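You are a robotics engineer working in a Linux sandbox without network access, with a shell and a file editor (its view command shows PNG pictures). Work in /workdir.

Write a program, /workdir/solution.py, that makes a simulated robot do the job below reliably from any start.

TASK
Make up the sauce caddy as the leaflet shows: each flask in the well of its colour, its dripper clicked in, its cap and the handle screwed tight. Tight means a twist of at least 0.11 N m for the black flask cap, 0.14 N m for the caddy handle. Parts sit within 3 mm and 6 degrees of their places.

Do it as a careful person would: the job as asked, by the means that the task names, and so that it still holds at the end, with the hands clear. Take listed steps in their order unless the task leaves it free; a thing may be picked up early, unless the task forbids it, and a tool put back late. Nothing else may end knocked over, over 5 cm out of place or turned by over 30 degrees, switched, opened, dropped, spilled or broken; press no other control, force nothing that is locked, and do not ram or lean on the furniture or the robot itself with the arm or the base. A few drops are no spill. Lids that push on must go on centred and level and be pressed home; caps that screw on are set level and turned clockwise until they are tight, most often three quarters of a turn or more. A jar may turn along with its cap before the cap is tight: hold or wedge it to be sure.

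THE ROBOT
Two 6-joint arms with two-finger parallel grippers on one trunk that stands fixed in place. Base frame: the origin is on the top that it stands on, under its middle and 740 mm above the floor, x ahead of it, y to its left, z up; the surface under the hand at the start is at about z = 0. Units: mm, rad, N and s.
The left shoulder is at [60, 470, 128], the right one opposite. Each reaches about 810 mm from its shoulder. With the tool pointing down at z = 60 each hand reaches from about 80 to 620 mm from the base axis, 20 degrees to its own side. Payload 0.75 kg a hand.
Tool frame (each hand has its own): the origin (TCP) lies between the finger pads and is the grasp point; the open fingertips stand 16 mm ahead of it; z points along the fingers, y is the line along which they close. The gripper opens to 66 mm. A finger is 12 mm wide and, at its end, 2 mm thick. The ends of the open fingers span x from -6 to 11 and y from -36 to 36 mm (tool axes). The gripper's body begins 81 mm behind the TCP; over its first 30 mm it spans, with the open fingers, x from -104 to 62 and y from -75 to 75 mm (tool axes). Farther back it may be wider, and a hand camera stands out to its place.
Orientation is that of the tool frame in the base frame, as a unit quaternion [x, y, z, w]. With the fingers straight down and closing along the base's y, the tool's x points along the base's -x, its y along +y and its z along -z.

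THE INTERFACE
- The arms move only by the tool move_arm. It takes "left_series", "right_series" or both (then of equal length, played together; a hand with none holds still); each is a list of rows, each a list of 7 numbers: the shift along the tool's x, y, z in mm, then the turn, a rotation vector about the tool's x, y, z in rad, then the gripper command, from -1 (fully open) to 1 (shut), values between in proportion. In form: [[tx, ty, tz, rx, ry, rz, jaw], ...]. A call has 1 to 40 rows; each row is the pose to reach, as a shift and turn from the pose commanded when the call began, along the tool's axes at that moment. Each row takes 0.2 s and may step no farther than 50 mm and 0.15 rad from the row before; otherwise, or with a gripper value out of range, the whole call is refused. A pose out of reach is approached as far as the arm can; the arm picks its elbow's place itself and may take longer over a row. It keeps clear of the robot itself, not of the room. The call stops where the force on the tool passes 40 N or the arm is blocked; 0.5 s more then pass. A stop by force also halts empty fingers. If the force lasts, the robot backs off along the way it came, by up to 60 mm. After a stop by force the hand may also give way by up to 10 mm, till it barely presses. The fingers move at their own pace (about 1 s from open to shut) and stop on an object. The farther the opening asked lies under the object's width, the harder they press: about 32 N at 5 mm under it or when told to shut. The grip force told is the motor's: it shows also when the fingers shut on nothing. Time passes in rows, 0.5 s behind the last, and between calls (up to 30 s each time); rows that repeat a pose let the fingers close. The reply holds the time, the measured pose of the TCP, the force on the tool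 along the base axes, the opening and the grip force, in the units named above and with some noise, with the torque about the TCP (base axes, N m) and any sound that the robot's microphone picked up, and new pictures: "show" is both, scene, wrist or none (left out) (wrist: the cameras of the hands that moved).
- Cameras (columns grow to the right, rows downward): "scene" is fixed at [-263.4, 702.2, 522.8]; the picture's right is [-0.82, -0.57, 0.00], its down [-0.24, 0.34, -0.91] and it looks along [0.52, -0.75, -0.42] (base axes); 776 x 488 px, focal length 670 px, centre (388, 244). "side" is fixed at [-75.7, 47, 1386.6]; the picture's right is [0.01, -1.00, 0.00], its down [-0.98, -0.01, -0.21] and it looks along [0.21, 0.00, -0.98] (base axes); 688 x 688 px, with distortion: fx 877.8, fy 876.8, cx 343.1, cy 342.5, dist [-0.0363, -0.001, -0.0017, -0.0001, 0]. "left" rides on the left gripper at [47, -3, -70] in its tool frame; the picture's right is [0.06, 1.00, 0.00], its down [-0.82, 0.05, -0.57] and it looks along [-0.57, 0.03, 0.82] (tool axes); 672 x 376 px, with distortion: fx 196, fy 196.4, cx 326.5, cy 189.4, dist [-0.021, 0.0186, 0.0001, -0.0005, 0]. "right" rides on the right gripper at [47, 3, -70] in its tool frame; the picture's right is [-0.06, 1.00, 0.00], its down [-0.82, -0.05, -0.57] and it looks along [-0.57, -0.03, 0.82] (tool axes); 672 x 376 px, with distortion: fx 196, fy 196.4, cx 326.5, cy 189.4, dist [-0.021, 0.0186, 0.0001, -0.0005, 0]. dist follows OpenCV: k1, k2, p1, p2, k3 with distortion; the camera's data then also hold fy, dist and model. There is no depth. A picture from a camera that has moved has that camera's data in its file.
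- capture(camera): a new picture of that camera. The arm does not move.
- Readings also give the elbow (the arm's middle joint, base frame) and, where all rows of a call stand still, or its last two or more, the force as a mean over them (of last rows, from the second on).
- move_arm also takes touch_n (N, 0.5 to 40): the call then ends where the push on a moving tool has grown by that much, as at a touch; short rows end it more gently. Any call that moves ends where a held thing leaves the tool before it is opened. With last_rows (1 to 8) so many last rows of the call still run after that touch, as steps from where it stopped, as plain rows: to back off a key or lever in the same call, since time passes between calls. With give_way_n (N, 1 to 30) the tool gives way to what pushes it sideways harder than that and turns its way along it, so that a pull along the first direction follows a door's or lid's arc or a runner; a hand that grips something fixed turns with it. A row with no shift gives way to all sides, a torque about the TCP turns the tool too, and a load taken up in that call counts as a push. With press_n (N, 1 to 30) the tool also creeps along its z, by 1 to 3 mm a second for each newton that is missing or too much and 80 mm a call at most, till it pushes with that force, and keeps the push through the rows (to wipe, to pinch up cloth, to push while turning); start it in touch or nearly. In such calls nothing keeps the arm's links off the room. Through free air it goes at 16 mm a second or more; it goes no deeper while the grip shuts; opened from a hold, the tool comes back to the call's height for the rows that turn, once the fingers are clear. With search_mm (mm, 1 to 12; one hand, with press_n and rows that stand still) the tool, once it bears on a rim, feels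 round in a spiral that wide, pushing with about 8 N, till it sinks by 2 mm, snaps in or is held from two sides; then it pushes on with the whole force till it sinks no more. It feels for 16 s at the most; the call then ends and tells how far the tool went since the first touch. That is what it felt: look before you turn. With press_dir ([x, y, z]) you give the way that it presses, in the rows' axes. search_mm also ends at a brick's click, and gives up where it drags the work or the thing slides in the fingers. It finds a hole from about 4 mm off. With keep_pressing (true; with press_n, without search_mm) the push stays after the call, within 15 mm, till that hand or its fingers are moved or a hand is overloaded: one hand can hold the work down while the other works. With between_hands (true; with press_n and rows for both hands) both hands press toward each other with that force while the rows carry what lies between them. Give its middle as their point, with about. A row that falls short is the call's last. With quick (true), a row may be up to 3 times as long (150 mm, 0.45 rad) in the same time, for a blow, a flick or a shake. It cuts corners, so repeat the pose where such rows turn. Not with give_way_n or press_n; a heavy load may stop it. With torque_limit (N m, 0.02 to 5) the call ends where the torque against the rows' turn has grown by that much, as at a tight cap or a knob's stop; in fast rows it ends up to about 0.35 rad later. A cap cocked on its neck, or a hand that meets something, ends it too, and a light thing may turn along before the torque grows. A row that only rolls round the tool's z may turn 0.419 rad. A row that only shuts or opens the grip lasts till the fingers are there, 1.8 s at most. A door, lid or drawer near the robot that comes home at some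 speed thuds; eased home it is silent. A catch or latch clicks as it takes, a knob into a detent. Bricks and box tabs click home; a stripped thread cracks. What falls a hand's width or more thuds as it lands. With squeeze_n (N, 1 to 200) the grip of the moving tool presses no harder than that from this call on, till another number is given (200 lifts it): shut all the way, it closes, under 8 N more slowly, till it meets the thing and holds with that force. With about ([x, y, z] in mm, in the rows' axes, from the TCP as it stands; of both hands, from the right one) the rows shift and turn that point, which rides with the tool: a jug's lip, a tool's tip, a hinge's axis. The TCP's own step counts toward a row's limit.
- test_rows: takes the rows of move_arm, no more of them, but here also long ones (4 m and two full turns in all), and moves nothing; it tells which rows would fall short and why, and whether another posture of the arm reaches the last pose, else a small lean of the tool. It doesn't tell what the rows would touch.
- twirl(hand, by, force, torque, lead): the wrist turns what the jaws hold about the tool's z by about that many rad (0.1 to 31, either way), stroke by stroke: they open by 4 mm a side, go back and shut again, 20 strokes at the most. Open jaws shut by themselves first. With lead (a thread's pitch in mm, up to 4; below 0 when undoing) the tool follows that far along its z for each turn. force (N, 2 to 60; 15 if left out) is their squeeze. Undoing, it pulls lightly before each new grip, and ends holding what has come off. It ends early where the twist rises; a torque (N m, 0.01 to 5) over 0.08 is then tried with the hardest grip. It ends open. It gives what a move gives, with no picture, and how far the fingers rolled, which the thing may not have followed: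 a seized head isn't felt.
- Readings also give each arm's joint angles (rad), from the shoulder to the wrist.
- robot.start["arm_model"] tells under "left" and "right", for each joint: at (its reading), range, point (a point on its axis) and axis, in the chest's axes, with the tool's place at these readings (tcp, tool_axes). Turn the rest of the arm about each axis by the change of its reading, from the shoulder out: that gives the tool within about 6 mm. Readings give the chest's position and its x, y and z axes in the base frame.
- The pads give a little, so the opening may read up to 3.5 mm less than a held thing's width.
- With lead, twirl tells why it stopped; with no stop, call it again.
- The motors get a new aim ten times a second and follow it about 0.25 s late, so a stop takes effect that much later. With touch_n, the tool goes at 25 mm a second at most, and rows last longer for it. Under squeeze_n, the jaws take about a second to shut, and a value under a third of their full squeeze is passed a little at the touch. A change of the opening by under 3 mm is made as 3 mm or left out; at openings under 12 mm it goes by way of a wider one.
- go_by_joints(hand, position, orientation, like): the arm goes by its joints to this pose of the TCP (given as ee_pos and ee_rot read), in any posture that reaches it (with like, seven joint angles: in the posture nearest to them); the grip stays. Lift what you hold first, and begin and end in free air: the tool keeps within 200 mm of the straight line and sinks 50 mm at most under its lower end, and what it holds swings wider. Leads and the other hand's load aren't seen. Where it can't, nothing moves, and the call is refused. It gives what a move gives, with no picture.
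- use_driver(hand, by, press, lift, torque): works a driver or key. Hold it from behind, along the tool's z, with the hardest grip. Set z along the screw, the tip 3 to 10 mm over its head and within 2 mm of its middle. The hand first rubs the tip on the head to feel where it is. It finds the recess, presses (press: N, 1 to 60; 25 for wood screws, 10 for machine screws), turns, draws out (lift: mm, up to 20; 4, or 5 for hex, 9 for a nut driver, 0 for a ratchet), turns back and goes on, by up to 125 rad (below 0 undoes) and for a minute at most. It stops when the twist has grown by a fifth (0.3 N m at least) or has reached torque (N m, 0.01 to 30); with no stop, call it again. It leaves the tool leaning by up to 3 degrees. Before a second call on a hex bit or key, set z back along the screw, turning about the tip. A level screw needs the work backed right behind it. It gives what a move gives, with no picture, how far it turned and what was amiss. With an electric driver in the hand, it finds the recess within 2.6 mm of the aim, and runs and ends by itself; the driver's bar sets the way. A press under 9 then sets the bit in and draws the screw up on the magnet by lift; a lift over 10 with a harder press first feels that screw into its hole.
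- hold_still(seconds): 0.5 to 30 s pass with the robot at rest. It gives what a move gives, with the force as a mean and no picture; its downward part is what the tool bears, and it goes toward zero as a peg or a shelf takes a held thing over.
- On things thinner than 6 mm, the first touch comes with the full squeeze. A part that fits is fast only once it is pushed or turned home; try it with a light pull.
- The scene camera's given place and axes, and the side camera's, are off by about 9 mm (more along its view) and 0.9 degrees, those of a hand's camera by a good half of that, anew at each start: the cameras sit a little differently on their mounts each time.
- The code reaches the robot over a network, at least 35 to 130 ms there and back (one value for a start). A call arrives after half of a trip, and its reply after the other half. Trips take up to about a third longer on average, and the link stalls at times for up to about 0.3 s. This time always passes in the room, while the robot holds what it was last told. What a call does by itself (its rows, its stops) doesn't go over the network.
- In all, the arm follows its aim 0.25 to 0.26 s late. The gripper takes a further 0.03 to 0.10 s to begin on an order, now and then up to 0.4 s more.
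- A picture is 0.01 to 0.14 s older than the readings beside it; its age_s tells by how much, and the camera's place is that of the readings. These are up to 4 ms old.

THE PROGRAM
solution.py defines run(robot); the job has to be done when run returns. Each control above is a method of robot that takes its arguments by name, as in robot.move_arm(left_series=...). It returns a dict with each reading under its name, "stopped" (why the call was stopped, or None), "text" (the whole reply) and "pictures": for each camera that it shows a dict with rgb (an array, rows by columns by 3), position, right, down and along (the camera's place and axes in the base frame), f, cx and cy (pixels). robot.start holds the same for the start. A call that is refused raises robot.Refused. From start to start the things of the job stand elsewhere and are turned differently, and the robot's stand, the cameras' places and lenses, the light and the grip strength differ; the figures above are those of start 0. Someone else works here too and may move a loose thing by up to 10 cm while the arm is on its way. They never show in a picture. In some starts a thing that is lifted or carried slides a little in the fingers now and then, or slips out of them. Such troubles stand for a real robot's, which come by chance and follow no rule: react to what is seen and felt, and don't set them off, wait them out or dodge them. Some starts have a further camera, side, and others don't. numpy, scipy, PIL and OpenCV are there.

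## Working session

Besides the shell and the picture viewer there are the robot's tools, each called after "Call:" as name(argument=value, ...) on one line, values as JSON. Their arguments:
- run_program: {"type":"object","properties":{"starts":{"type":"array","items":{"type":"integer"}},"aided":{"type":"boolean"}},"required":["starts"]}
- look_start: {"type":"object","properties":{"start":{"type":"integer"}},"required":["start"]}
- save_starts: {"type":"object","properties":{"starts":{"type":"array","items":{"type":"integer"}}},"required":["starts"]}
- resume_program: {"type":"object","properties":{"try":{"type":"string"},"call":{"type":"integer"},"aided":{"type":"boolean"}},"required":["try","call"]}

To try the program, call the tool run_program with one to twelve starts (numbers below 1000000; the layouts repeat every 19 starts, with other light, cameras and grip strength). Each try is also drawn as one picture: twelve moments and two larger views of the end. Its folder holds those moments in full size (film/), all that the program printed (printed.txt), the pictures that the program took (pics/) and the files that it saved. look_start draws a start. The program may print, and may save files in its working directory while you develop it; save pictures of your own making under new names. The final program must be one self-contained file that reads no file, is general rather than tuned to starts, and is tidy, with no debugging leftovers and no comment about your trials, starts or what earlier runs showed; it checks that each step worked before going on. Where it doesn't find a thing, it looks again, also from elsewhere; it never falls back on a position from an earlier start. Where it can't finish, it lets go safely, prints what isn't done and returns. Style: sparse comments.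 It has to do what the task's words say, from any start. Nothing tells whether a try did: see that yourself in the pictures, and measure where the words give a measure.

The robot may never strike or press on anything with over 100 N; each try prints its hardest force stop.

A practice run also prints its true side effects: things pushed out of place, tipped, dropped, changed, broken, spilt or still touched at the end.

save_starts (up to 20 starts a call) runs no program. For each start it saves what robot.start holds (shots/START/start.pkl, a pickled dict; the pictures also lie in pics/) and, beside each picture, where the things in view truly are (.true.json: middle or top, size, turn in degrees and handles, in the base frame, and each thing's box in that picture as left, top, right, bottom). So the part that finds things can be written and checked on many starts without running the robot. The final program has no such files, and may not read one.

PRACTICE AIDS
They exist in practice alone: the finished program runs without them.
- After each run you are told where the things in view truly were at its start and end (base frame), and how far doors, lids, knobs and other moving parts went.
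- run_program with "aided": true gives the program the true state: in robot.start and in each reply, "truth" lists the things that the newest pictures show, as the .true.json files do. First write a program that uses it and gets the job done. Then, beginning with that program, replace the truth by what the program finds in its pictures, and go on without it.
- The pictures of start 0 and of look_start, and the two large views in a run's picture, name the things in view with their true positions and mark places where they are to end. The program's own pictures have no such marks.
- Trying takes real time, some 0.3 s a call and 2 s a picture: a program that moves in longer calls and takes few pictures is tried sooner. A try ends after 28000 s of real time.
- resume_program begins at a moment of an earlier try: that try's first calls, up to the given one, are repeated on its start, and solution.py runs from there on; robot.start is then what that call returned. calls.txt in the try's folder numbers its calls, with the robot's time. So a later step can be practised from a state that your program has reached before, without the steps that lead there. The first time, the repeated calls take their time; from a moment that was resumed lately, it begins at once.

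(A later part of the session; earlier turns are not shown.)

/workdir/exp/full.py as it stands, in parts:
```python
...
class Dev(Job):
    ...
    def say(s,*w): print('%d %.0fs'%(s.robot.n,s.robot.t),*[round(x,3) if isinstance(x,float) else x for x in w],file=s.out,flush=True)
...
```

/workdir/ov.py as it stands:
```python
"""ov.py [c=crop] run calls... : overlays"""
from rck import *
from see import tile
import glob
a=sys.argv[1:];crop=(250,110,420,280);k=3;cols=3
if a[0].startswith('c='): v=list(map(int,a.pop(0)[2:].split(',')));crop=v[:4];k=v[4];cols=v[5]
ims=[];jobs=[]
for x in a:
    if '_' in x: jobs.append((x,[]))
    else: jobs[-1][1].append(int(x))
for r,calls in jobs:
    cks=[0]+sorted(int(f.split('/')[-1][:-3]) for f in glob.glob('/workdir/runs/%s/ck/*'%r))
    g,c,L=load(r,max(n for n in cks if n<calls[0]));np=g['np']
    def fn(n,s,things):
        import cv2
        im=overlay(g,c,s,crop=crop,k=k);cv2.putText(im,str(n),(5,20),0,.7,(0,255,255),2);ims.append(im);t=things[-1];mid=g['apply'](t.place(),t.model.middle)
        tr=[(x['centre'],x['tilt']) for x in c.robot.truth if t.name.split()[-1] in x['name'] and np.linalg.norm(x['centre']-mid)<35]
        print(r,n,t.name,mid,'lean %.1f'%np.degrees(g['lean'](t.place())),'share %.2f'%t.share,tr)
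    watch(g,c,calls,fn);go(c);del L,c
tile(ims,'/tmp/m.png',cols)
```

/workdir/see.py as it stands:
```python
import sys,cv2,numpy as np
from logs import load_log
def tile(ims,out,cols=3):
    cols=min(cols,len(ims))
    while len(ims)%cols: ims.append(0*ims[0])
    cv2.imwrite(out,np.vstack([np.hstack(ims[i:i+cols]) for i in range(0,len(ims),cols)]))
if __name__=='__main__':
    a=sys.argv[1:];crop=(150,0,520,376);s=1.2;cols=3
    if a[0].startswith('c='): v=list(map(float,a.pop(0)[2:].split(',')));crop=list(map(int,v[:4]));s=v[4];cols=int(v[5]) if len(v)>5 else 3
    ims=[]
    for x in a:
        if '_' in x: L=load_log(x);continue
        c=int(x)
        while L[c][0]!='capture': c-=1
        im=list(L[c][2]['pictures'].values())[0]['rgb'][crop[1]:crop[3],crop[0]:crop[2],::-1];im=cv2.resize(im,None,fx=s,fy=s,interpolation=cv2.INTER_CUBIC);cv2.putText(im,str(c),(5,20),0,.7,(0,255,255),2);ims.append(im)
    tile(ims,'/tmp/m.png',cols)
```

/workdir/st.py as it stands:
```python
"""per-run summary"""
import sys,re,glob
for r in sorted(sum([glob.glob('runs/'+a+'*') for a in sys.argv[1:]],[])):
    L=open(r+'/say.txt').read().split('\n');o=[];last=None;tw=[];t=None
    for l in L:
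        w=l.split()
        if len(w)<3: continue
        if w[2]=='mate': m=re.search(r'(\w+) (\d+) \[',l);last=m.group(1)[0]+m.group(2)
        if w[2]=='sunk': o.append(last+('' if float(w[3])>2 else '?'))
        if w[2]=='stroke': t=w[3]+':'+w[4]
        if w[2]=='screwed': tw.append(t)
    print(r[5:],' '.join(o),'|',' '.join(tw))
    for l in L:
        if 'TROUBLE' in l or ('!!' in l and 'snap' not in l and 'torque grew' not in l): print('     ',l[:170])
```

Call:
run_program(starts=[137,139,140,142,144,145,146,148,149,150,155,161], aided=true)

```text
start 137: the program ran to its end; ended at 1278 s after 664 calls; force stops 0; side effects: none; picture: runs/041_start137/film.png
truly, at the start (base frame, mm): sauce caddy middle [292.0, 14.0, 20.0], turned -85.0 degrees; red sauce flask middle [149.0, 93.0, 62.0], turned 70.0 degrees; yellow sauce flask middle [314.0, 299.0, 62.0], turned 70.0 degrees; green sauce flask middle [304.0, 205.0, 62.0], turned 20.0 degrees; brown sauce flask middle [101.0, 273.0, 62.0], turned -109.0 degrees; white dripper middle [286.0, -112.0, 34.0], turned -86.0 degrees; black flask cap middle [146.0, -97.0, 16.0], turned -178.0 degrees; white dripper middle [289.0, -154.0, 34.0], turned -86.0 degrees; black flask cap middle [136.0, -343.0, 16.0], turned -32.0 degrees; white dripper middle [292.0, -196.0, 34.0], turned -86.0 degrees; black flask cap middle [450.0, -382.0, 16.0], turned -43.0 degrees; white dripper middle [295.0, -238.0, 34.0], turned -86.0 degrees; black flask cap middle [64.0, -267.0, 16.0], turned 110.0 degrees; caddy handle middle [379.0, -238.0, 10.0], turned 179.0 degrees; leaflet middle [500.0, 109.0, 133.0], turned -86.0 degrees; dripper holder middle [292.0, -196.0, 15.0], turned -86.0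 degrees
truly, at the end (base frame, mm): sauce caddy middle [292.0, 17.0, 20.0], turned -89.0 degrees; red sauce flask middle [328.0, 55.0, 70.0], turned 89.0 degrees; yellow sauce flask middle [330.0, -19.0, 70.0], turned -2.0 degrees; green sauce flask middle [254.0, 54.0, 70.0], turned -1.0 degrees; brown sauce flask middle [255.0, -20.0, 70.0], turned -91.0 degrees; white dripper middle [254.0, 54.0, 136.0], turned -91.0 degrees; black flask cap middle [328.0, 55.0, 135.0], turned -166.0 degrees; white dripper middle [328.0, 55.0, 136.0], turned -76.0 degrees; black flask cap middle [255.0, -20.0, 135.0], turned -19.0 degrees; white dripper middle [255.0, -20.0, 136.0], turned -75.0 degrees; black flask cap middle [330.0, -19.0, 135.0], turned 123.0 degrees; white dripper middle [330.0, -19.0, 136.0], turned -77.0 degrees; black flask cap middle [254.0, 54.0, 135.0], turned 78.0 degrees; caddy handle middle [292.0, 17.0, 115.0], turned 2.0 degrees; dripper holder middle [289.0, -198.0, 15.0], turned -85.0 degrees
missing []
cpu 42 calls 664

start 139: the program ran to its end; ended at 1795 s after 905 calls; force stops 0; side effects: none; picture: runs/041_start139/film.png
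truly, at the start (base frame, mm): sauce caddy middle [419.0, 85.0, 20.0], turned 100.0 degrees; red sauce flask middle [462.0, 229.0, 62.0], turned 170.0 degrees; yellow sauce flask middle [457.0, 336.0, 62.0], turned -69.0 degrees; green sauce flask middle [216.0, 49.0, 62.0], turned 60.0 degrees; brown sauce flask middle [350.0, 348.0, 62.0], turned 158.0 degrees; white dripper middle [431.0, -47.0, 34.0], turned -89.0 degrees; black flask cap middle [359.0, -225.0, 16.0], turned -173.0 degrees; white dripper middle [432.0, -89.0, 34.0], turned -89.0 degrees; black flask cap middle [197.0, -333.0, 16.0], turned 119.0 degrees; white dripper middle [433.0, -131.0, 34.0], turned -89.0 degrees; black flask cap middle [275.0, -193.0, 16.0], turned 47.0 degrees; white dripper middle [434.0, -173.0, 34.0], turned -89.0 degrees; black flask cap middle [202.0, -200.0, 16.0], turned -39.0 degrees; caddy handle middle [273.0, -287.0, 10.0], turned -76.0 degrees; dripper holder middle [433.0, -131.0, 15.0], turned -89.0 degrees; leaflet middle [656.0, 77.0, 133.0], turned -91.0 degrees
truly, at the end (base frame, mm): sauce caddy middle [419.0, 86.0, 20.0], turned 100.0 degrees; red sauce flask middle [389.0, 43.0, 70.0], turned -172.0 degrees; yellow sauce flask middle [376.0, 116.0, 70.0], turned -172.0 degrees; green sauce flask middle [462.0, 57.0, 70.0], turned 8.0 degrees; brown sauce flask middle [449.0, 129.0, 70.0], turned 98.0 degrees; white dripper middle [462.0, 57.0, 136.0], turned -53.0 degrees; black flask cap middle [389.0, 43.0, 135.0], turned 30.0 degrees; white dripper middle [389.0, 43.0, 136.0], turned -85.0 degrees; black flask cap middle [376.0, 116.0, 135.0], turned 35.0 degrees; white dripper middle [449.0, 129.0, 136.0], turned -53.0 degrees; black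 flask cap middle [462.0, 57.0, 135.0], turned 65.0 degrees; white dripper middle [376.0, 116.0, 136.0], turned 173.0 degrees; black flask cap middle [449.0, 129.0, 135.0], turned -15.0 degrees; caddy handle middle [419.0, 86.0, 115.0], turned -125.0 degrees
missing []
cpu 53 calls 905

start 140: the program ran to its end; ended at 1432 s after 739 calls; force stops 0; side effects: none; picture: runs/041_start140/film.png
truly, at the start (base frame, mm): sauce caddy middle [320.0, 71.0, 20.0], turned -91.0 degrees; red sauce flask middle [313.0, 268.0, 62.0], turned -41.0 degrees; yellow sauce flask middle [399.0, 327.0, 62.0], turned -160.0 degrees; green sauce flask middle [298.0, 367.0, 62.0], turned -44.0 degrees; brown sauce flask middle [439.0, -5.0, 62.0], turned -84.0 degrees; white dripper middle [362.0, -61.0, 34.0], turned -92.0 degrees; black flask cap middle [457.0, 81.0, 16.0], turned 83.0 degrees; white dripper middle [361.0, -103.0, 34.0], turned -92.0 degrees; black flask cap middle [107.0, -175.0, 16.0], turned 83.0 degrees; white dripper middle [360.0, -145.0, 34.0], turned -92.0 degrees; black flask cap middle [430.0, -343.0, 16.0], turned -96.0 degrees; white dripper middle [359.0, -187.0, 34.0], turned -92.0 degrees; black flask cap middle [470.0, -237.0, 16.0], turned 85.0 degrees; caddy handle middle [207.0, -379.0, 10.0], turned -126.0 degrees; dripper holder middle [360.0, -145.0, 15.0], turned -92.0 degrees; leaflet middle [619.0, 17.0, 133.0], turned -97.0 degrees
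truly, at the end (base frame, mm): sauce caddy middle [318.0, 72.0, 20.0], turned -92.0 degrees; red sauce flask middle [356.0, 108.0, 70.0], turned -95.0 degrees; yellow sauce flask middle [354.0, 34.0, 70.0], turned 85.0 degrees; green sauce flask middle [283.0, 110.0, 70.0], turned -94.0 degrees; brown sauce flask middle [280.0, 36.0, 70.0], turned -94.0 degrees; white dripper middle [283.0, 110.0, 136.0], turned -95.0 degrees; black flask cap middle [356.0, 108.0, 135.0], turned 32.0 degrees; white dripper middle [356.0, 108.0, 136.0], turned -65.0 degrees; black flask cap middle [283.0, 110.0, 135.0], turned 107.0 degrees; white dripper middle [354.0, 34.0, 136.0], turned -79.0 degrees; black flask cap middle [280.0, 36.0, 135.0], turned -56.0 degrees; white dripper middle [280.0, 36.0, 136.0], turned -80.0 degrees; black flask cap middle [354.0, 34.0, 135.0], turned 126.0 degrees; caddy handle middle [318.0, 72.0, 115.0], turned -137.0 degrees; dripper holder middle [356.0, -146.0, 15.0], turned -92.0 degrees
342 the cap is not where it was
missing []
cpu 49 calls 739

start 142: the program ran to its end; ended at 1499 s after 779 calls; force stops 0; side effects: none; picture: runs/041_start142/film.png
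truly, at the start (base frame, mm): sauce caddy middle [413.0, 64.0, 20.0], turned -111.0 degrees; red sauce flask middle [452.0, 288.0, 62.0], turned 180.0 degrees; yellow sauce flask middle [344.0, 231.0, 62.0], turned 144.0 degrees; green sauce flask middle [227.0, 147.0, 62.0], turned 101.0 degrees; brown sauce flask middle [257.0, 376.0, 62.0], turned -64.0 degrees; white dripper middle [370.0, -71.0, 34.0], turned -90.0 degrees; black flask cap middle [219.0, -273.0, 16.0], turned 37.0 degrees; white dripper middle [370.0, -113.0, 34.0], turned -90.0 degrees; black flask cap middle [507.0, -109.0, 16.0], turned 3.0 degrees; white dripper middle [370.0, -155.0, 34.0], turned -90.0 degrees; black flask cap middle [495.0, -292.0, 16.0], turned -17.0 degrees; white dripper middle [370.0, -197.0, 34.0], turned -90.0 degrees; black flask cap middle [501.0, -224.0, 16.0], turned -140.0 degrees; caddy handle middle [238.0, -331.0, 10.0], turned -73.0 degrees; dripper holder middle [370.0, -155.0, 15.0], turned -90.0 degrees; leaflet middle [666.0, 162.0, 133.0], turned -86.0 degrees
truly, at the end (base frame, mm): sauce caddy middle [410.0, 63.0, 20.0], turned -113.0 degrees; red sauce flask middle [458.0, 83.0, 70.0], turned 154.0 degrees; yellow sauce flask middle [429.0, 15.0, 70.0], turned 154.0 degrees; green sauce flask middle [390.0, 112.0, 70.0], turned 154.0 degrees; brown sauce flask middle [361.0, 44.0, 70.0], turned -26.0 degrees; white dripper middle [458.0, 83.0, 136.0], turned -116.0 degrees; black flask cap middle [458.0, 83.0, 135.0], turned 176.0 degrees; white dripper middle [390.0, 112.0, 136.0], turned -87.0 degrees; black flask cap middle [429.0, 15.0, 135.0], turned 23.0 degrees; white dripper middle [429.0, 15.0, 136.0], turned -56.0 degrees;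 black flask cap middle [361.0, 44.0, 135.0], turned 26.0 degrees; white dripper middle [361.0, 44.0, 136.0], turned -86.0 degrees; black flask cap middle [390.0, 112.0, 135.0], turned -17.0 degrees; caddy handle middle [410.0, 63.0, 115.0], turned -173.0 degrees; dripper holder middle [367.0, -156.0, 15.0], turned -90.0 degrees
missing []
cpu 48 calls 779

start 144: the program ran to its end; ended at 1333 s after 719 calls; force stops 0; side effects: none; picture: runs/041_start144/film.png
truly, at the start (base frame, mm): sauce caddy middle [204.0, 17.0, 20.0], turned 0.0 degrees; red sauce flask middle [240.0, 367.0, 62.0], turned 157.0 degrees; yellow sauce flask middle [387.0, 142.0, 62.0], turned 110.0 degrees; green sauce flask middle [469.0, 242.0, 62.0], turned 136.0 degrees; brown sauce flask middle [252.0, 229.0, 62.0], turned -157.0 degrees; white dripper middle [314.0, -106.0, 34.0], turned -92.0 degrees; black flask cap middle [436.0, -224.0, 16.0], turned -69.0 degrees; white dripper middle [313.0, -148.0, 34.0], turned -92.0 degrees; black flask cap middle [134.0, -338.0, 16.0], turned 42.0 degrees; white dripper middle [312.0, -190.0, 34.0], turned -92.0 degrees; black flask cap middle [308.0, -401.0, 16.0], turned 0.0 degrees; white dripper middle [311.0, -232.0, 34.0], turned -92.0 degrees; black flask cap middle [352.0, -33.0, 16.0], turned -138.0 degrees; caddy handle middle [162.0, -204.0, 10.0], turned 174.0 degrees; dripper holder middle [312.0, -190.0, 15.0], turned -92.0 degrees; leaflet middle [596.0, -49.0, 133.0], turned -93.0 degrees
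truly, at the end (base frame, mm): sauce caddy middle [205.0, 19.0, 20.0], turned -2.0 degrees; red sauce flask middle [169.0, 57.0, 70.0], turned 86.0 degrees; yellow sauce flask middle [243.0, 54.0, 70.0], turned 86.0 degrees; green sauce flask middle [167.0, -17.0, 70.0], turned 176.0 degrees; brown sauce flask middle [241.0, -19.0, 70.0], turned -94.0 degrees; white dripper middle [243.0, 54.0, 136.0], turned -80.0 degrees; black flask cap middle [167.0, -17.0, 135.0], turned -74.0 degrees; white dripper middle [169.0, 57.0, 136.0], turned -79.0 degrees; black flask cap middle [241.0, -19.0, 135.0], turned 51.0 degrees; white dripper middle [167.0, -17.0, 136.0], turned -65.0 degrees; black flask cap middle [169.0, 57.0, 135.0], turned 55.0 degrees; white dripper middle [241.0, -19.0, 136.0], turned -65.0 degrees; black flask cap middle [243.0, 54.0, 135.0], turned -128.0 degrees; caddy handle middle [205.0, 19.0, 115.0], turned -152.0 degrees; dripper holder middle [311.0, -192.0, 15.0], turned -92.0 degrees
missing []
cpu 43 calls 719

start 145: the program ran to its end; ended at 1291 s after 679 calls; force stops 0; side effects: none; picture: runs/041_start145/film.png
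truly, at the start (base frame, mm): sauce caddy middle [309.0, 67.0, 20.0], turned -91.0 degrees; red sauce flask middle [332.0, 231.0, 62.0], turned -22.0 degrees; yellow sauce flask middle [248.0, 183.0, 62.0], turned 6.0 degrees; green sauce flask middle [141.0, 296.0, 62.0], turned -23.0 degrees; brown sauce flask middle [394.0, 325.0, 62.0], turned 133.0 degrees; white dripper middle [370.0, -71.0, 34.0], turned -90.0 degrees; black flask cap middle [174.0, -164.0, 16.0], turned 28.0 degrees; white dripper middle [370.0, -113.0, 34.0], turned -90.0 degrees; black flask cap middle [89.0, -218.0, 16.0], turned -107.0 degrees; white dripper middle [370.0, -155.0, 34.0], turned -90.0 degrees; black flask cap middle [255.0, -233.0, 16.0], turned 17.0 degrees; white dripper middle [370.0, -197.0, 34.0], turned -90.0 degrees; black flask cap middle [353.0, -295.0, 16.0], turned -9.0 degrees; caddy handle middle [463.0, 19.0, 10.0], turned -38.0 degrees; dripper holder middle [370.0, -155.0, 15.0], turned -90.0 degrees; leaflet middle [641.0, -16.0, 133.0], turned -90.0 degrees
truly, at the end (base frame, mm): sauce caddy middle [308.0, 67.0, 20.0], turned -92.0 degrees; red sauce flask middle [347.0, 103.0, 70.0], turned -95.0 degrees; yellow sauce flask middle [344.0, 29.0, 70.0], turned -5.0 degrees; green sauce flask middle [273.0, 106.0, 70.0], turned -5.0 degrees; brown sauce flask middle [270.0, 32.0, 70.0], turned 175.0 degrees; white dripper middle [273.0, 106.0, 136.0], turned -50.0 degrees; black flask cap middle [347.0, 103.0, 135.0], turned 67.0 degrees; white dripper middle [347.0, 103.0, 136.0], turned -77.0 degrees; black flask cap middle [270.0, 32.0, 135.0], turned -127.0 degrees; white dripper middle [344.0, 29.0, 136.0], turned -80.0 degrees; black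 flask cap middle [344.0, 29.0, 135.0], turned 57.0 degrees; white dripper middle [270.0, 32.0, 136.0], turned -65.0 degrees; black flask cap middle [273.0, 106.0, 135.0], turned -178.0 degrees; caddy handle middle [308.0, 67.0, 115.0], turned -93.0 degrees; dripper holder middle [368.0, -158.0, 15.0], turned -90.0 degrees
missing []
cpu 43 calls 679

start 146: the program ran to its end; ended at 1426 s after 745 calls; force stops 0; side effects: none; picture: runs/041_start146/film.png
truly, at the start (base frame, mm): sauce caddy middle [323.0, -29.0, 20.0], turned -88.0 degrees; red sauce flask middle [445.0, 17.0, 62.0], turned 112.0 degrees; yellow sauce flask middle [298.0, 108.0, 62.0], turned 9.0 degrees; green sauce flask middle [280.0, 274.0, 62.0], turned -94.0 degrees; brown sauce flask middle [445.0, -117.0, 62.0], turned -144.0 degrees; white dripper middle [351.0, -149.0, 34.0], turned -88.0 degrees; black flask cap middle [164.0, -244.0, 16.0], turned -38.0 degrees; white dripper middle [353.0, -191.0, 34.0], turned -88.0 degrees; black flask cap middle [235.0, -377.0, 16.0], turned -67.0 degrees; white dripper middle [354.0, -233.0, 34.0], turned -88.0 degrees; black flask cap middle [187.0, -183.0, 16.0], turned -180.0 degrees; white dripper middle [356.0, -275.0, 34.0], turned -88.0 degrees; black flask cap middle [229.0, -273.0, 16.0], turned -66.0 degrees; caddy handle middle [425.0, -412.0, 10.0], turned -116.0 degrees; dripper holder middle [354.0, -233.0, 15.0], turned -88.0 degrees; leaflet middle [641.0, 37.0, 133.0], turned -98.0 degrees
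truly, at the end (base frame, mm): sauce caddy middle [324.0, -31.0, 20.0], turned -90.0 degrees; red sauce flask middle [362.0, 6.0, 70.0], turned 88.0 degrees; yellow sauce flask middle [361.0, -68.0, 70.0], turned -3.0 degrees; green sauce flask middle [287.0, 6.0, 70.0], turned 177.0 degrees; brown sauce flask middle [287.0, -68.0, 70.0], turned -93.0 degrees; white dripper middle [362.0, 6.0, 136.0], turned -77.0 degrees; black flask cap middle [287.0, 6.0, 135.0], turned -144.0 degrees; white dripper middle [287.0, -68.0, 136.0], turned -63.0 degrees; black flask cap middle [361.0, -68.0, 135.0], turned -55.0 degrees; white dripper middle [361.0, -68.0, 136.0], turned -78.0 degrees; black flask cap middle [287.0, -68.0, 135.0], turned 171.0 degrees; white dripper middle [287.0, 6.0, 136.0], turned 58.0 degrees; black flask cap middle [362.0, 6.0, 135.0], turned -54.0 degrees; caddy handle middle [324.0, -31.0, 115.0], turned 15.0 degrees; dripper holder middle [350.0, -235.0, 15.0], turned -87.0 degrees
missing []
cpu 59 calls 745

start 148: the program ran to its end; ended at 1478 s after 789 calls; force stops 0; side effects: none; picture: runs/041_start148/film.png
truly, at the start (base frame, mm): sauce caddy middle [196.0, 79.0, 20.0], turned -98.0 degrees; red sauce flask middle [189.0, 283.0, 62.0], turned 129.0 degrees; yellow sauce flask middle [292.0, 397.0, 62.0], turned 164.0 degrees; green sauce flask middle [131.0, 203.0, 62.0], turned 174.0 degrees; brown sauce flask middle [334.0, 211.0, 62.0], turned 177.0 degrees; white dripper middle [265.0, -50.0, 34.0], turned -90.0 degrees; black flask cap middle [431.0, -206.0, 16.0], turned -171.0 degrees; white dripper middle [265.0, -92.0, 34.0], turned -90.0 degrees; black flask cap middle [352.0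, -178.0, 16.0], turned 56.0 degrees; white dripper middle [265.0, -134.0, 34.0], turned -90.0 degrees; black flask cap middle [51.0, -175.0, 16.0], turned 20.0 degrees; white dripper middle [265.0, -176.0, 34.0], turned -90.0 degrees; black flask cap middle [120.0, -89.0, 16.0], turned 161.0 degrees; caddy handle middle [178.0, -284.0, 10.0], turned -178.0 degrees; dripper holder middle [265.0, -134.0, 15.0], turned -90.0 degrees; leaflet middle [538.0, 66.0, 133.0], turned -77.0 degrees
truly, at the end (base frame, mm): sauce caddy middle [196.0, 77.0, 20.0], turned -99.0 degrees; red sauce flask middle [239.0, 108.0, 70.0], turned 79.0 degrees; yellow sauce flask middle [227.0, 35.0, 70.0], turned -11.0 degrees; green sauce flask middle [165.0, 119.0, 70.0], turned 169.0 degrees; brown sauce flask middle [154.0, 46.0, 70.0], turned 169.0 degrees; white dripper middle [165.0, 119.0, 136.0], turned 4.0 degrees; black flask cap middle [165.0, 119.0, 135.0], turned -123.0 degrees; white dripper middle [239.0, 108.0, 136.0], turned -87.0 degrees; black flask cap middle [154.0, 46.0, 135.0], turned -44.0 degrees; white dripper middle [154.0, 46.0, 136.0], turned 167.0 degrees; black flask cap middle [227.0, 35.0, 135.0], turned -5.0 degrees; white dripper middle [227.0, 35.0, 136.0], turned -86.0 degrees; black flask cap middle [239.0, 108.0, 135.0], turned 104.0 degrees; caddy handle middle [196.0, 77.0, 115.0], turned -114.0 degrees; dripper holder middle [264.0, -132.0, 15.0], turned -90.0 degrees
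missing []
cpu 46 calls 789

start 149: the program ran to its end; ended at 1664 s after 931 calls; force stops 0; side effects: none; picture: runs/041_start149/film.png
truly, at the start (base frame, mm): sauce caddy middle [318.0, -45.0, 20.0], turned -92.0 degrees; red sauce flask middle [354.0, 125.0, 62.0], turned 80.0 degrees; yellow sauce flask middle [285.0, 142.0, 62.0], turned 25.0 degrees; green sauce flask middle [135.0, 250.0, 62.0], turned 131.0 degrees; brown sauce flask middle [450.0, 91.0, 62.0], turned -113.0 degrees; white dripper middle [401.0, -179.0, 34.0], turned -94.0 degrees; black flask cap middle [293.0, -214.0, 16.0], turned -115.0 degrees; white dripper middle [398.0, -221.0, 34.0], turned -94.0 degrees; black flask cap middle [117.0, -164.0, 16.0], turned 83.0 degrees; white dripper middle [395.0, -263.0, 34.0], turned -94.0 degrees; black flask cap middle [198.0, -268.0, 16.0], turned -131.0 degrees; white dripper middle [392.0, -304.0, 34.0], turned -94.0 degrees; black flask cap middle [207.0, -427.0, 16.0], turned -100.0 degrees; caddy handle middle [475.0, -33.0, 10.0], turned -13.0 degrees; dripper holder middle [395.0, -263.0, 15.0], turned -94.0 degrees
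truly, at the end (base frame, mm): sauce caddy middle [318.0, -47.0, 20.0], turned -94.0 degrees; red sauce flask middle [358.0, -12.0, 70.0], turned 85.0 degrees; yellow sauce flask middle [353.0, -86.0, 70.0], turned -6.0 degrees; green sauce flask middle [284.0, -7.0, 70.0], turned 84.0 degrees; brown sauce flask middle [279.0, -81.0, 70.0], turned -97.0 degrees; white dripper middle [358.0, -12.0, 136.0], turned -80.0 degrees; black flask cap middle [358.0, -12.0, 135.0], turned -105.0 degrees; white dripper middle [279.0, -81.0, 136.0], turned -81.0 degrees; black flask cap middle [353.0, -86.0, 135.0], turned 46.0 degrees; white dripper middle [353.0, -86.0, 136.0], turned -66.0 degrees; black flask cap middle [284.0, -7.0, 135.0], turned -123.0 degrees; white dripper middle [284.0, -7.0, 136.0], turned -52.0 degrees; black flask cap middle [279.0, -81.0, 135.0], turned -60.0 degrees; caddy handle middle [318.0, -47.0, 115.0], turned 87.0 degrees; dripper holder middle [391.0, -266.0, 15.0], turned -93.0 degrees
802 the handle does not go into its place
missing []
cpu 76 calls 931

start 150: the program ran to its end; ended at 1403 s after 749 calls; force stops 0; side effects: none; picture: runs/041_start150/film.png
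truly, at the start (base frame, mm): sauce caddy middle [314.0, 58.0, 20.0], turned -97.0 degrees; red sauce flask middle [171.0, 300.0, 62.0], turned 76.0 degrees; yellow sauce flask middle [461.0, 1.0, 62.0], turned -89.0 degrees; green sauce flask middle [301.0, 373.0, 62.0], turned 60.0 degrees; brown sauce flask middle [172.0, 189.0, 62.0], turned 122.0 degrees; white dripper middle [375.0, -65.0, 34.0], turned -88.0 degrees; black flask cap middle [205.0, -273.0, 16.0], turned 50.0 degrees; white dripper middle [376.0, -107.0, 34.0], turned -88.0 degrees; black flask cap middle [297.0, 224.0, 16.0], turned -178.0 degrees; white dripper middle [378.0, -149.0, 34.0], turned -88.0 degrees; black flask cap middle [164.0, -17.0, 16.0], turned 107.0 degrees; white dripper middle [379.0, -191.0, 34.0], turned -88.0 degrees; black flask cap middle [527.0, -189.0, 16.0], turned -152.0 degrees; caddy handle middle [367.0, -363.0, 10.0], turned -90.0 degrees; dripper holder middle [378.0, -149.0, 15.0], turned -88.0 degrees; leaflet middle [633.0, 203.0, 133.0], turned -83.0 degrees
truly, at the end (base frame, mm): sauce caddy middle [313.0, 57.0, 20.0], turned -98.0 degrees; red sauce flask middle [355.0, 88.0, 70.0], turned -11.0 degrees; yellow sauce flask middle [344.0, 15.0, 70.0], turned -101.0 degrees; green sauce flask middle [281.0, 98.0, 70.0], turned -11.0 degrees; brown sauce flask middle [271.0, 25.0, 70.0], turned 169.0 degrees; white dripper middle [355.0, 88.0, 136.0], turned -56.0 degrees; black flask cap middle [271.0, 25.0, 135.0], turned 52.0 degrees; white dripper middle [281.0, 98.0, 136.0], turned -101.0 degrees; black flask cap middle [281.0, 98.0, 135.0], turned 143.0 degrees; white dripper middle [344.0, 15.0, 136.0], turned -87.0 degrees; black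 flask cap middle [355.0, 88.0, 135.0], turned 125.0 degrees; white dripper middle [271.0, 25.0, 136.0], turned -72.0 degrees; black flask cap middle [344.0, 15.0, 135.0], turned -119.0 degrees; caddy handle middle [313.0, 57.0, 115.0], turned -127.0 degrees; dripper holder middle [375.0, -151.0, 15.0], turned -87.0 degrees
missing []
cpu 41 calls 749

start 155: the program ran to its end; ended at 1257 s after 691 calls; force stops 0; side effects: none; picture: runs/041_start155/film.png
truly, at the start (base frame, mm): sauce caddy middle [211.0, 47.0, 20.0], turned 177.0 degrees; red sauce flask middle [347.0, -44.0, 62.0], turned -36.0 degrees; yellow sauce flask middle [410.0, 226.0, 62.0], turned -18.0 degrees; green sauce flask middle [202.0, 262.0, 62.0], turned -6.0 degrees; brown sauce flask middle [287.0, 303.0, 62.0], turned 14.0 degrees; white dripper middle [364.0, -123.0, 34.0], turned -106.0 degrees; black flask cap middle [88.0, -299.0, 16.0], turned -131.0 degrees; white dripper middle [352.0, -163.0, 34.0], turned -106.0 degrees; black flask cap middle [246.0, -323.0, 16.0], turned -174.0 degrees; white dripper middle [341.0, -204.0, 34.0], turned -106.0 degrees; black flask cap middle [57.0, -139.0, 16.0], turned 6.0 degrees; white dripper middle [330.0, -244.0, 34.0], turned -106.0 degrees; black flask cap middle [120.0, -232.0, 16.0], turned 108.0 degrees; caddy handle middle [364.0, -291.0, 10.0], turned -53.0 degrees; dripper holder middle [341.0, -204.0, 15.0], turned -106.0 degrees; leaflet middle [601.0, 89.0, 133.0], turned -97.0 degrees
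truly, at the end (base frame, mm): sauce caddy middle [211.0, 46.0, 20.0], turned 176.0 degrees; red sauce flask middle [246.0, 7.0, 70.0], turned -6.0 degrees; yellow sauce flask middle [171.0, 12.0, 70.0], turned -2.0 degrees; green sauce flask middle [250.0, 81.0, 70.0], turned -6.0 degrees; brown sauce flask middle [176.0, 86.0, 70.0], turned -6.0 degrees; white dripper middle [171.0, 12.0, 136.0], turned -77.0 degrees; black flask cap middle [171.0, 12.0, 135.0], turned -146.0 degrees; white dripper middle [250.0, 81.0, 136.0], turned -81.0 degrees; black flask cap middle [246.0, 7.0, 135.0], turned -149.0 degrees; white dripper middle [176.0, 86.0, 136.0], turned -66.0 degrees; black flask cap middle [250.0, 81.0, 135.0], turned -44.0 degrees; white dripper middle [246.0, 7.0, 136.0], turned -81.0 degrees; black flask cap middle [176.0, 86.0, 135.0], turned 87.0 degrees; caddy handle middle [211.0, 46.0, 115.0], turned -125.0 degrees; dripper holder middle [340.0, -207.0, 15.0], turned -106.0 degrees
missing []
cpu 40 calls 691

start 161: the program ran to its end; ended at 1480 s after 792 calls; force stops 0; side effects: none; picture: runs/041_start161/film.png
truly, at the start (base frame, mm): sauce caddy middle [413.0, 64.0, 20.0], turned -111.0 degrees; red sauce flask middle [452.0, 288.0, 62.0], turned 180.0 degrees; yellow sauce flask middle [344.0, 231.0, 62.0], turned 144.0 degrees; green sauce flask middle [227.0, 147.0, 62.0], turned 101.0 degrees; brown sauce flask middle [257.0, 376.0, 62.0], turned -64.0 degrees; white dripper middle [370.0, -71.0, 34.0], turned -90.0 degrees; black flask cap middle [219.0, -273.0, 16.0], turned 37.0 degrees; white dripper middle [370.0, -113.0, 34.0], turned -90.0 degrees; black flask cap middle [507.0, -109.0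, 16.0], turned 3.0 degrees; white dripper middle [370.0, -155.0, 34.0], turned -90.0 degrees; black flask cap middle [495.0, -292.0, 16.0], turned -17.0 degrees; white dripper middle [370.0, -197.0, 34.0], turned -90.0 degrees; black flask cap middle [501.0, -224.0, 16.0], turned -140.0 degrees; caddy handle middle [238.0, -331.0, 10.0], turned -73.0 degrees; dripper holder middle [370.0, -155.0, 15.0], turned -90.0 degrees; leaflet middle [666.0, 162.0, 133.0], turned -86.0 degrees
truly, at the end (base frame, mm): sauce caddy middle [402.0, 62.0, 20.0], turned -117.0 degrees; red sauce flask middle [452.0, 78.0, 70.0], turned 150.0 degrees; yellow sauce flask middle [418.0, 12.0, 70.0], turned 150.0 degrees; green sauce flask middle [386.0, 112.0, 70.0], turned 150.0 degrees; brown sauce flask middle [352.0, 46.0, 70.0], turned -30.0 degrees; white dripper middle [452.0, 78.0, 136.0], turned -121.0 degrees; black flask cap middle [452.0, 78.0, 135.0], turned 172.0 degrees; white dripper middle [386.0, 112.0, 136.0], turned -90.0 degrees; black flask cap middle [418.0, 12.0, 135.0], turned 20.0 degrees; white dripper middle [418.0, 12.0, 136.0], turned -61.0 degrees; black flask cap middle [352.0, 46.0, 135.0], turned 21.0 degrees; white dripper middle [352.0, 46.0, 136.0], turned -90.0 degrees; black flask cap middle [386.0, 112.0, 135.0], turned -21.0 degrees; caddy handle middle [402.0, 62.0, 115.0], turned -177.0 degrees; dripper holder middle [367.0, -154.0, 15.0], turned -90.0 degrees
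missing []
cpu 49 calls 792
```

```bash
cd /workdir && python st.py 041; cat > hm.sh <<'EOF'
r=$1; n=$(grep -n "mate handle" runs/$r/say.txt | head -1 | cut -d: -f1); m=$(grep -n "confirm handle" runs/$r/say.txt | head -1 | cut -d: -f1); sed -n "$((n-9)),$((m))p" runs/$r/say.txt | grep -v "miss\|caddy n" | sed -E 's/ +/ /g; s/look [0-9.]+ handle//' | cut -c1-130 | awk '{if ($3=="mate"||$3=="sunk"||$3=="confirm") print "\n" $0; else printf "%s ; ", $0}' | grep -v '^$' | cut -c1-200
EOF
bash hm.sh 041_start149 | head -48
```

```text
041_start137 f0 f0 f0 f0 d0 d1 d0 d0 c0 c0 c0 c0 h2 | 99:0.16 101:0.23 99:0.22 99:0.4 195:0.26
041_start139 f0 f0 f0 f1 d0 d2 d0 d0 c0 c0 c0 c5 h0 | 99:0.34 99:0.21 99:0.19 105:0.165 195:0.31
041_start140 f0 f0 f0 f0 d0 d0 d0 d0 c3 c0 c0 c0 h2 | 99:0.39 101:0.19 99:0.16 99:0.33 195:0.6
      342 623s TROUBLE screw_cap the cap is not where it was < screw_cap:1692 fetch:1655 take:1320 need:1313
041_start142 f0 f0 f0 f0 d0 d0 d0 d0 c0 c0 c0 c0 h0 | 99:0.185 99:0.21 99:0.24 99:0.37 195:0.26
041_start144 f0 f0 f0 f0 d0 d0 d0 d0 c1 c1 c2 c0 h2 | 100:0.32 100:0.33 99:0.21 100:0.4 195:0.58
041_start145 f0 f0 f0 f0 d0 d0 d0 d0 c0 c0 c0 c0 h1 | 100:0.21 100:0.36 100:0.33 99:0.34 195:0.41
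041_start146 f1 f0 f0 f0 d0 d0 d0 d0 c0 c0 c0 c0 h0 | 99:0.19 99:0.21 100:0.36 99:0.19 198:0.24
041_start148 f0 f1 f1 f0 d11 d0 d0 d0 c0 c0 c0 c4 h3 | 99:0.25 101:0.25 99:0.29 100:0.21 195:0.19
041_start149 f1 f1 f0 f1 d0 d0 d0 d0 c0 c1 c0 c0 h3 | 102:0.43 99:0.18 99:0.185 99:0.19 195:0.21
      802 1400s TROUBLE screw_handle the handle does not go into its place < screw_handle:1724 mate:1421
041_start150 f0 f0 f0 f0 d5 d0 d0 d1 c2 c2 c0 c0 h0 | 102:0.2 101:0.28 100:0.37 100:0.38 195:0.23
041_start155 f0 f0 f0 f0 d0 d0 d0 d0 c0 c0 c0 c0 h2 | 100:0.2 100:0.36 100:0.33 105:0.22 195:0.245
041_start161 f1 f0 f0 f0 d2 d0 d0 d0 c0 c0 c0 c0 h0 | 99:0.185 99:0.21 99:0.19 100:0.35 195:0.335
661 1181s  n200 0.52 su1 [ 0.4 -0. 0.1] ; 662 1181s  n155 0.82 su0 [ 0. 0.1 -0. ] ; 
668 1194s mate handle 0 [ 0.1 -0.67 5.29] [ 0.4 -0.53 -0.84] [5.4 7.1 6.9]
670 1196s  n200 0.60 su0 [ 0.4 -0.7 0.4] ; 671 1196s  n148 0.83 su0 [ 0.2 -0.1 -0.1] ; 
675 1205s mate handle 1 [-0.19 -0.56 2.24] [ 0.46 1.11 -0.06] [4.4 7.1 6.9]
677 1207s  n201 0.63 su1 [ 1.9 -2.4 0.4] ; 678 1207s  n150 0.84 su4 [-0.6 1.2 -0.4] ; 
680 1211s mate handle 2 [ 0.05 -1.22 3.72] [0.63 0.04 0.11] [5.6 8.2 7.3]
682 1213s  n196 0.53 su1 [-2. 2.2 0.4] ; 683 1213s  n159 0.79 su6 [ 1.2 -1.8 -0.2] ; 
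688 1224s mate handle 3 [0.41 1.56 1.52] [1.19 2.59 0.27] [5.9 8.6 6.5]
690 1226s  n207 0.61 su1 [ 2.9 -3.3 0.4] ; 691 1226s  n151 0.81 su7 [-0.9 1.8 -0.2] ; 
693 1230s mate handle 4 [ 1.05 -0.68 1.77] [1.43 0.74 0.13] [5.7 9.1 6.3]
695 1232s  n201 0.60 su0 [-0.4 1.3 0.4] ; 696 1232s  n158 0.78 su2 [ 0.8 -1. 0.4] ; 
699 1238s mate handle 5 [-1.3 -0.05 4.85] [-0.49 0.25 0.15] [4.9 8.5 7.4]
701 1240s  n203 0.63 su0 [ 1.2 -1. 0.3] ; 702 1240s  n143 0.84 su1 [ 0.2 -0.3 -0.4] ; 
705 1247s mate handle 6 [1.83 2.02 2.46] [1.24 3.14 0.31] [5.4 8.6 8. ]
707 1248s  n203 0.64 su1 [-2. -1.5 0.3] ; 708 1248s  n161 0.75 su3 [-0.6 1.1 -0.3] ; 
714 1262s mate handle 7 [-0.54 -2.73 3.17] [-0.76 -1.97 0.43] [5.4 8.6 6.1]
716 1264s  n203 0.55 su1 [2.2 1.5 0.4] ; 717 1264s  n143 0.85 su6 [ 1.1 -1.6 -0.2] ; 
720 1270s mate handle 8 [-0.02 0.82 3.17] [0.35 1.87 0.3 ] [4.5 8.1 7.5]
722 1272s  n197 0.66 su1 [ 1.4 -4.1 0.4] ; 723 1272s  n151 0.79 su15 [-1.3 2.4 -0.5] ; 
728 1284s mate handle 9 [1.79 0.75 6.3 ] [1.84 0.69 0.18] [3.2 5.7 4.3]
730 1285s  n195 0.72 su1 [ 1.3 -2.9 0.4] ; 731 1285s  n154 0.76 su17 [-1.6 2.6 -0.6] ; 
733 1289s mate handle 10 [-2.06 -1.92 2.08] [-1.97 -1.86 -0.3 ] [4.5 7.6 5.2]
735 1291s  n202 0.56 su1 [1.6 2.3 0.5] ; 736 1291s  n142 0.86 su7 [ 1.2 -1.8 -0. ] ; 
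740 1300s mate handle 11 [0.55 3.18 3.54] [ 0.44 3.75 -0.04] [5.5 8. 6.5]
742 1302s  n205 0.68 su1 [-2.5 -1.2 0.4] ; 743 1302s  n169 0.72 su2 [-0.3 0.5 -0.5] ; 
745 1306s mate handle 12 [ 0.11 -1.7 3.09] [ 0.33 -1.07 0.3 ] [5.4 7.7 6.8]
747 1308s  n194 0.69 su1 [3.7 0.4 0.5] ; 748 1308s  n148 0.85 su4 [ 0.8 -1.1 -0.4] ; 
751 1315s mate handle 13 [-1.2 -0.18 5.04] [-0.97 0.28 -0.01] [5. 7.1 6.1]
753 1316s  n196 0.66 su1 [-1.2 -3. 0.4] ; 754 1316s  n150 0.81 su6 [-1. 1.6 -0.5] ; 
762 1335s mate handle 14 [2.51 2.35 3.74] [ 3.43 3.7 -0.08] [4.7 7.7 6.3]
764 1336s  n195 0.68 su1 [0.2 0.6 0.5] ; 765 1336s  n156 0.78 su1 [ 0.3 -0.2 -0.2] ; 
771 1350s mate handle 15 [-2.2 -3.49 2.7 ] [-2.6 -2.22 -0.09] [4.6 8.1 6.6]
773 1352s  n195 0.64 su1 [ 2.3 -0.9 0.5] ; 774 1352s  n142 0.84 su1 [0.1 0. 0.2] ; 
778 1361s mate handle 16 [0.28 2.51 5.28] [0.5 2.85 0.25] [4. 7.1 7.6]
780 1363s  n194 0.68 su0 [-0.8 -0.6 0.3] ; 781 1363s  n156 0.79 su1 [ 0. 0.1 -0.5] ; 
785 1372s mate handle 17 [ 2.12 -0.65 4.58] [2.91 0.78 0.04] [6.4 8.6 5.2]
787 1374s  n195 0.68 su1 [ 0.7 -0.1 0.4] ; 788 1374s  n152 0.79 su1 [ 0.3 -0.2 -0.3] ; 
793 1385s mate handle 18 [-2.55 -2.04 3.81] [-1.72 -1.1 0.16] [5.8 6.9 6.3]
795 1387s  n193 0.76 su1 [ 1.3 -1.1 0.5] ; 796 1387s  n142 0.81 su2 [-0.1 0.1 -0.6] ; 
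801 1398s mate handle 19 [2.23 3.56 4.34] [ 2.94 5.66 -0.43] [ 3.6 4.8 11.4]
802 1400s TROUBLE screw_handle the handle does not go into its place < screw_handle:1724 mate:1421 ; 814 1422s OK take_stock ; 819 1438s  n199 0.68 su2 [ 4.8 -0.1 0.8] ; 820 1438s  n191 0.76 su3 [ 0.7
825 1444s mate handle 0 [-0.02 0.52 6.18] [0.55 0.78 0.22] [5.1 7. 6.6]
827 1446s  n202 0.68 su1 [ 1.5 -1.9 0.3] ; 828 1446s  n185 0.82 su3 [-0.4 0.9 -0.4] ; 
830 1450s mate handle 1 [0.5 0.21 3.75] [ 0.78 1.49 -0.02] [4.6 5.8 8.5]
832 1452s  n203 0.67 su1 [ 1.9 -1.9 0.4] ; 833 1452s  n191 0.76 su3 [-0.5 1. -0.2] ; 
835 1456s mate handle 2 [-0.86 -1.15 4.43] [0.2 2.35 0.14] [ 2.5 4.3 11.7]
837 1458s  n203 0.71 su1 [-1.1 -1.5 0.3] ; 838 1458s  n183 0.78 su3 [ 0.5 -0.8 -0.5] ; 
843 1469s mate handle 3 [-0.2 1.31 4.67] [ 0.18 0.46 -7.25] [4.4 5.5 3.5]
```

```bash
cd /workdir && export OMP_NUM_THREADS=1 OPENBLAS_NUM_THREADS=1 && python ov.py c=295,85,365,145,5,4 041_start149 661 670 677 682 690 695 701 707 | cut -c1-200; cp /tmp/m.png /tmp/m1.png; python ov.py c=295,0,365,90,5,4 041_start149 662 671 678 683 691 696 702 708 | cut -c1-200
```

```text
041_start149 661 handle [313.01 -48.79 137.85] lean 0.2 share 0.52 [([317.0, -45.0, 138.0], 1)]
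041_start149 670 handle [311.73 -51.74 138.67] lean 0.4 share 0.60 [([316.0, -48.0, 139.0], 1)]
041_start149 677 handle [311.34 -50.26 137.37] lean 0.6 share 0.63 [([316.0, -46.0, 137.0], 1)]
041_start149 682 handle [313.63 -50.28 137.97] lean 1.5 share 0.53 [([317.0, -47.0, 138.0], 1)]
041_start149 690 handle [311.72 -49.78 136.93] lean 1.2 share 0.61 [([317.0, -45.0, 137.0], 0)]
041_start149 695 handle [314.06 -49.57 137.7 ] lean 1.0 share 0.60 [([318.0, -46.0, 138.0], 1)]
041_start149 701 handle [311.42 -50.93 136.89] lean 0.7 share 0.63 [([316.0, -47.0, 137.0], 0)]
041_start149 707 handle [311.26 -45.83 136.63] lean 1.2 share 0.64 [([316.0, -42.0, 136.0], 1)]
041_start149 662 handle [313.21 -48.92 137.83] lean 0.2 share 0.82 [([317.0, -45.0, 138.0], 1)]
041_start149 671 handle [311.81 -51.81 138.56] lean 0.4 share 0.83 [([316.0, -48.0, 139.0], 1)]
041_start149 678 handle [311.86 -49.78 136.95] lean 0.5 share 0.84 [([316.0, -46.0, 137.0], 1)]
041_start149 683 handle [312.92 -50.99 137.79] lean 0.7 share 0.79 [([317.0, -47.0, 138.0], 1)]
041_start149 691 handle [312.65 -49.04 136.66] lean 0.7 share 0.81 [([317.0, -45.0, 137.0], 0)]
041_start149 696 handle [313.52 -50.   137.99] lean 0.7 share 0.78 [([318.0, -46.0, 139.0], 1)]
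041_start149 702 handle [311.42 -51.03 136.52] lean 0.8 share 0.84 [([316.0, -47.0, 137.0], 0)]
041_start149 708 handle [311.86 -45.29 136.27] lean 1.3 share 0.75 [([316.0, -42.0, 136.0], 1)]
```

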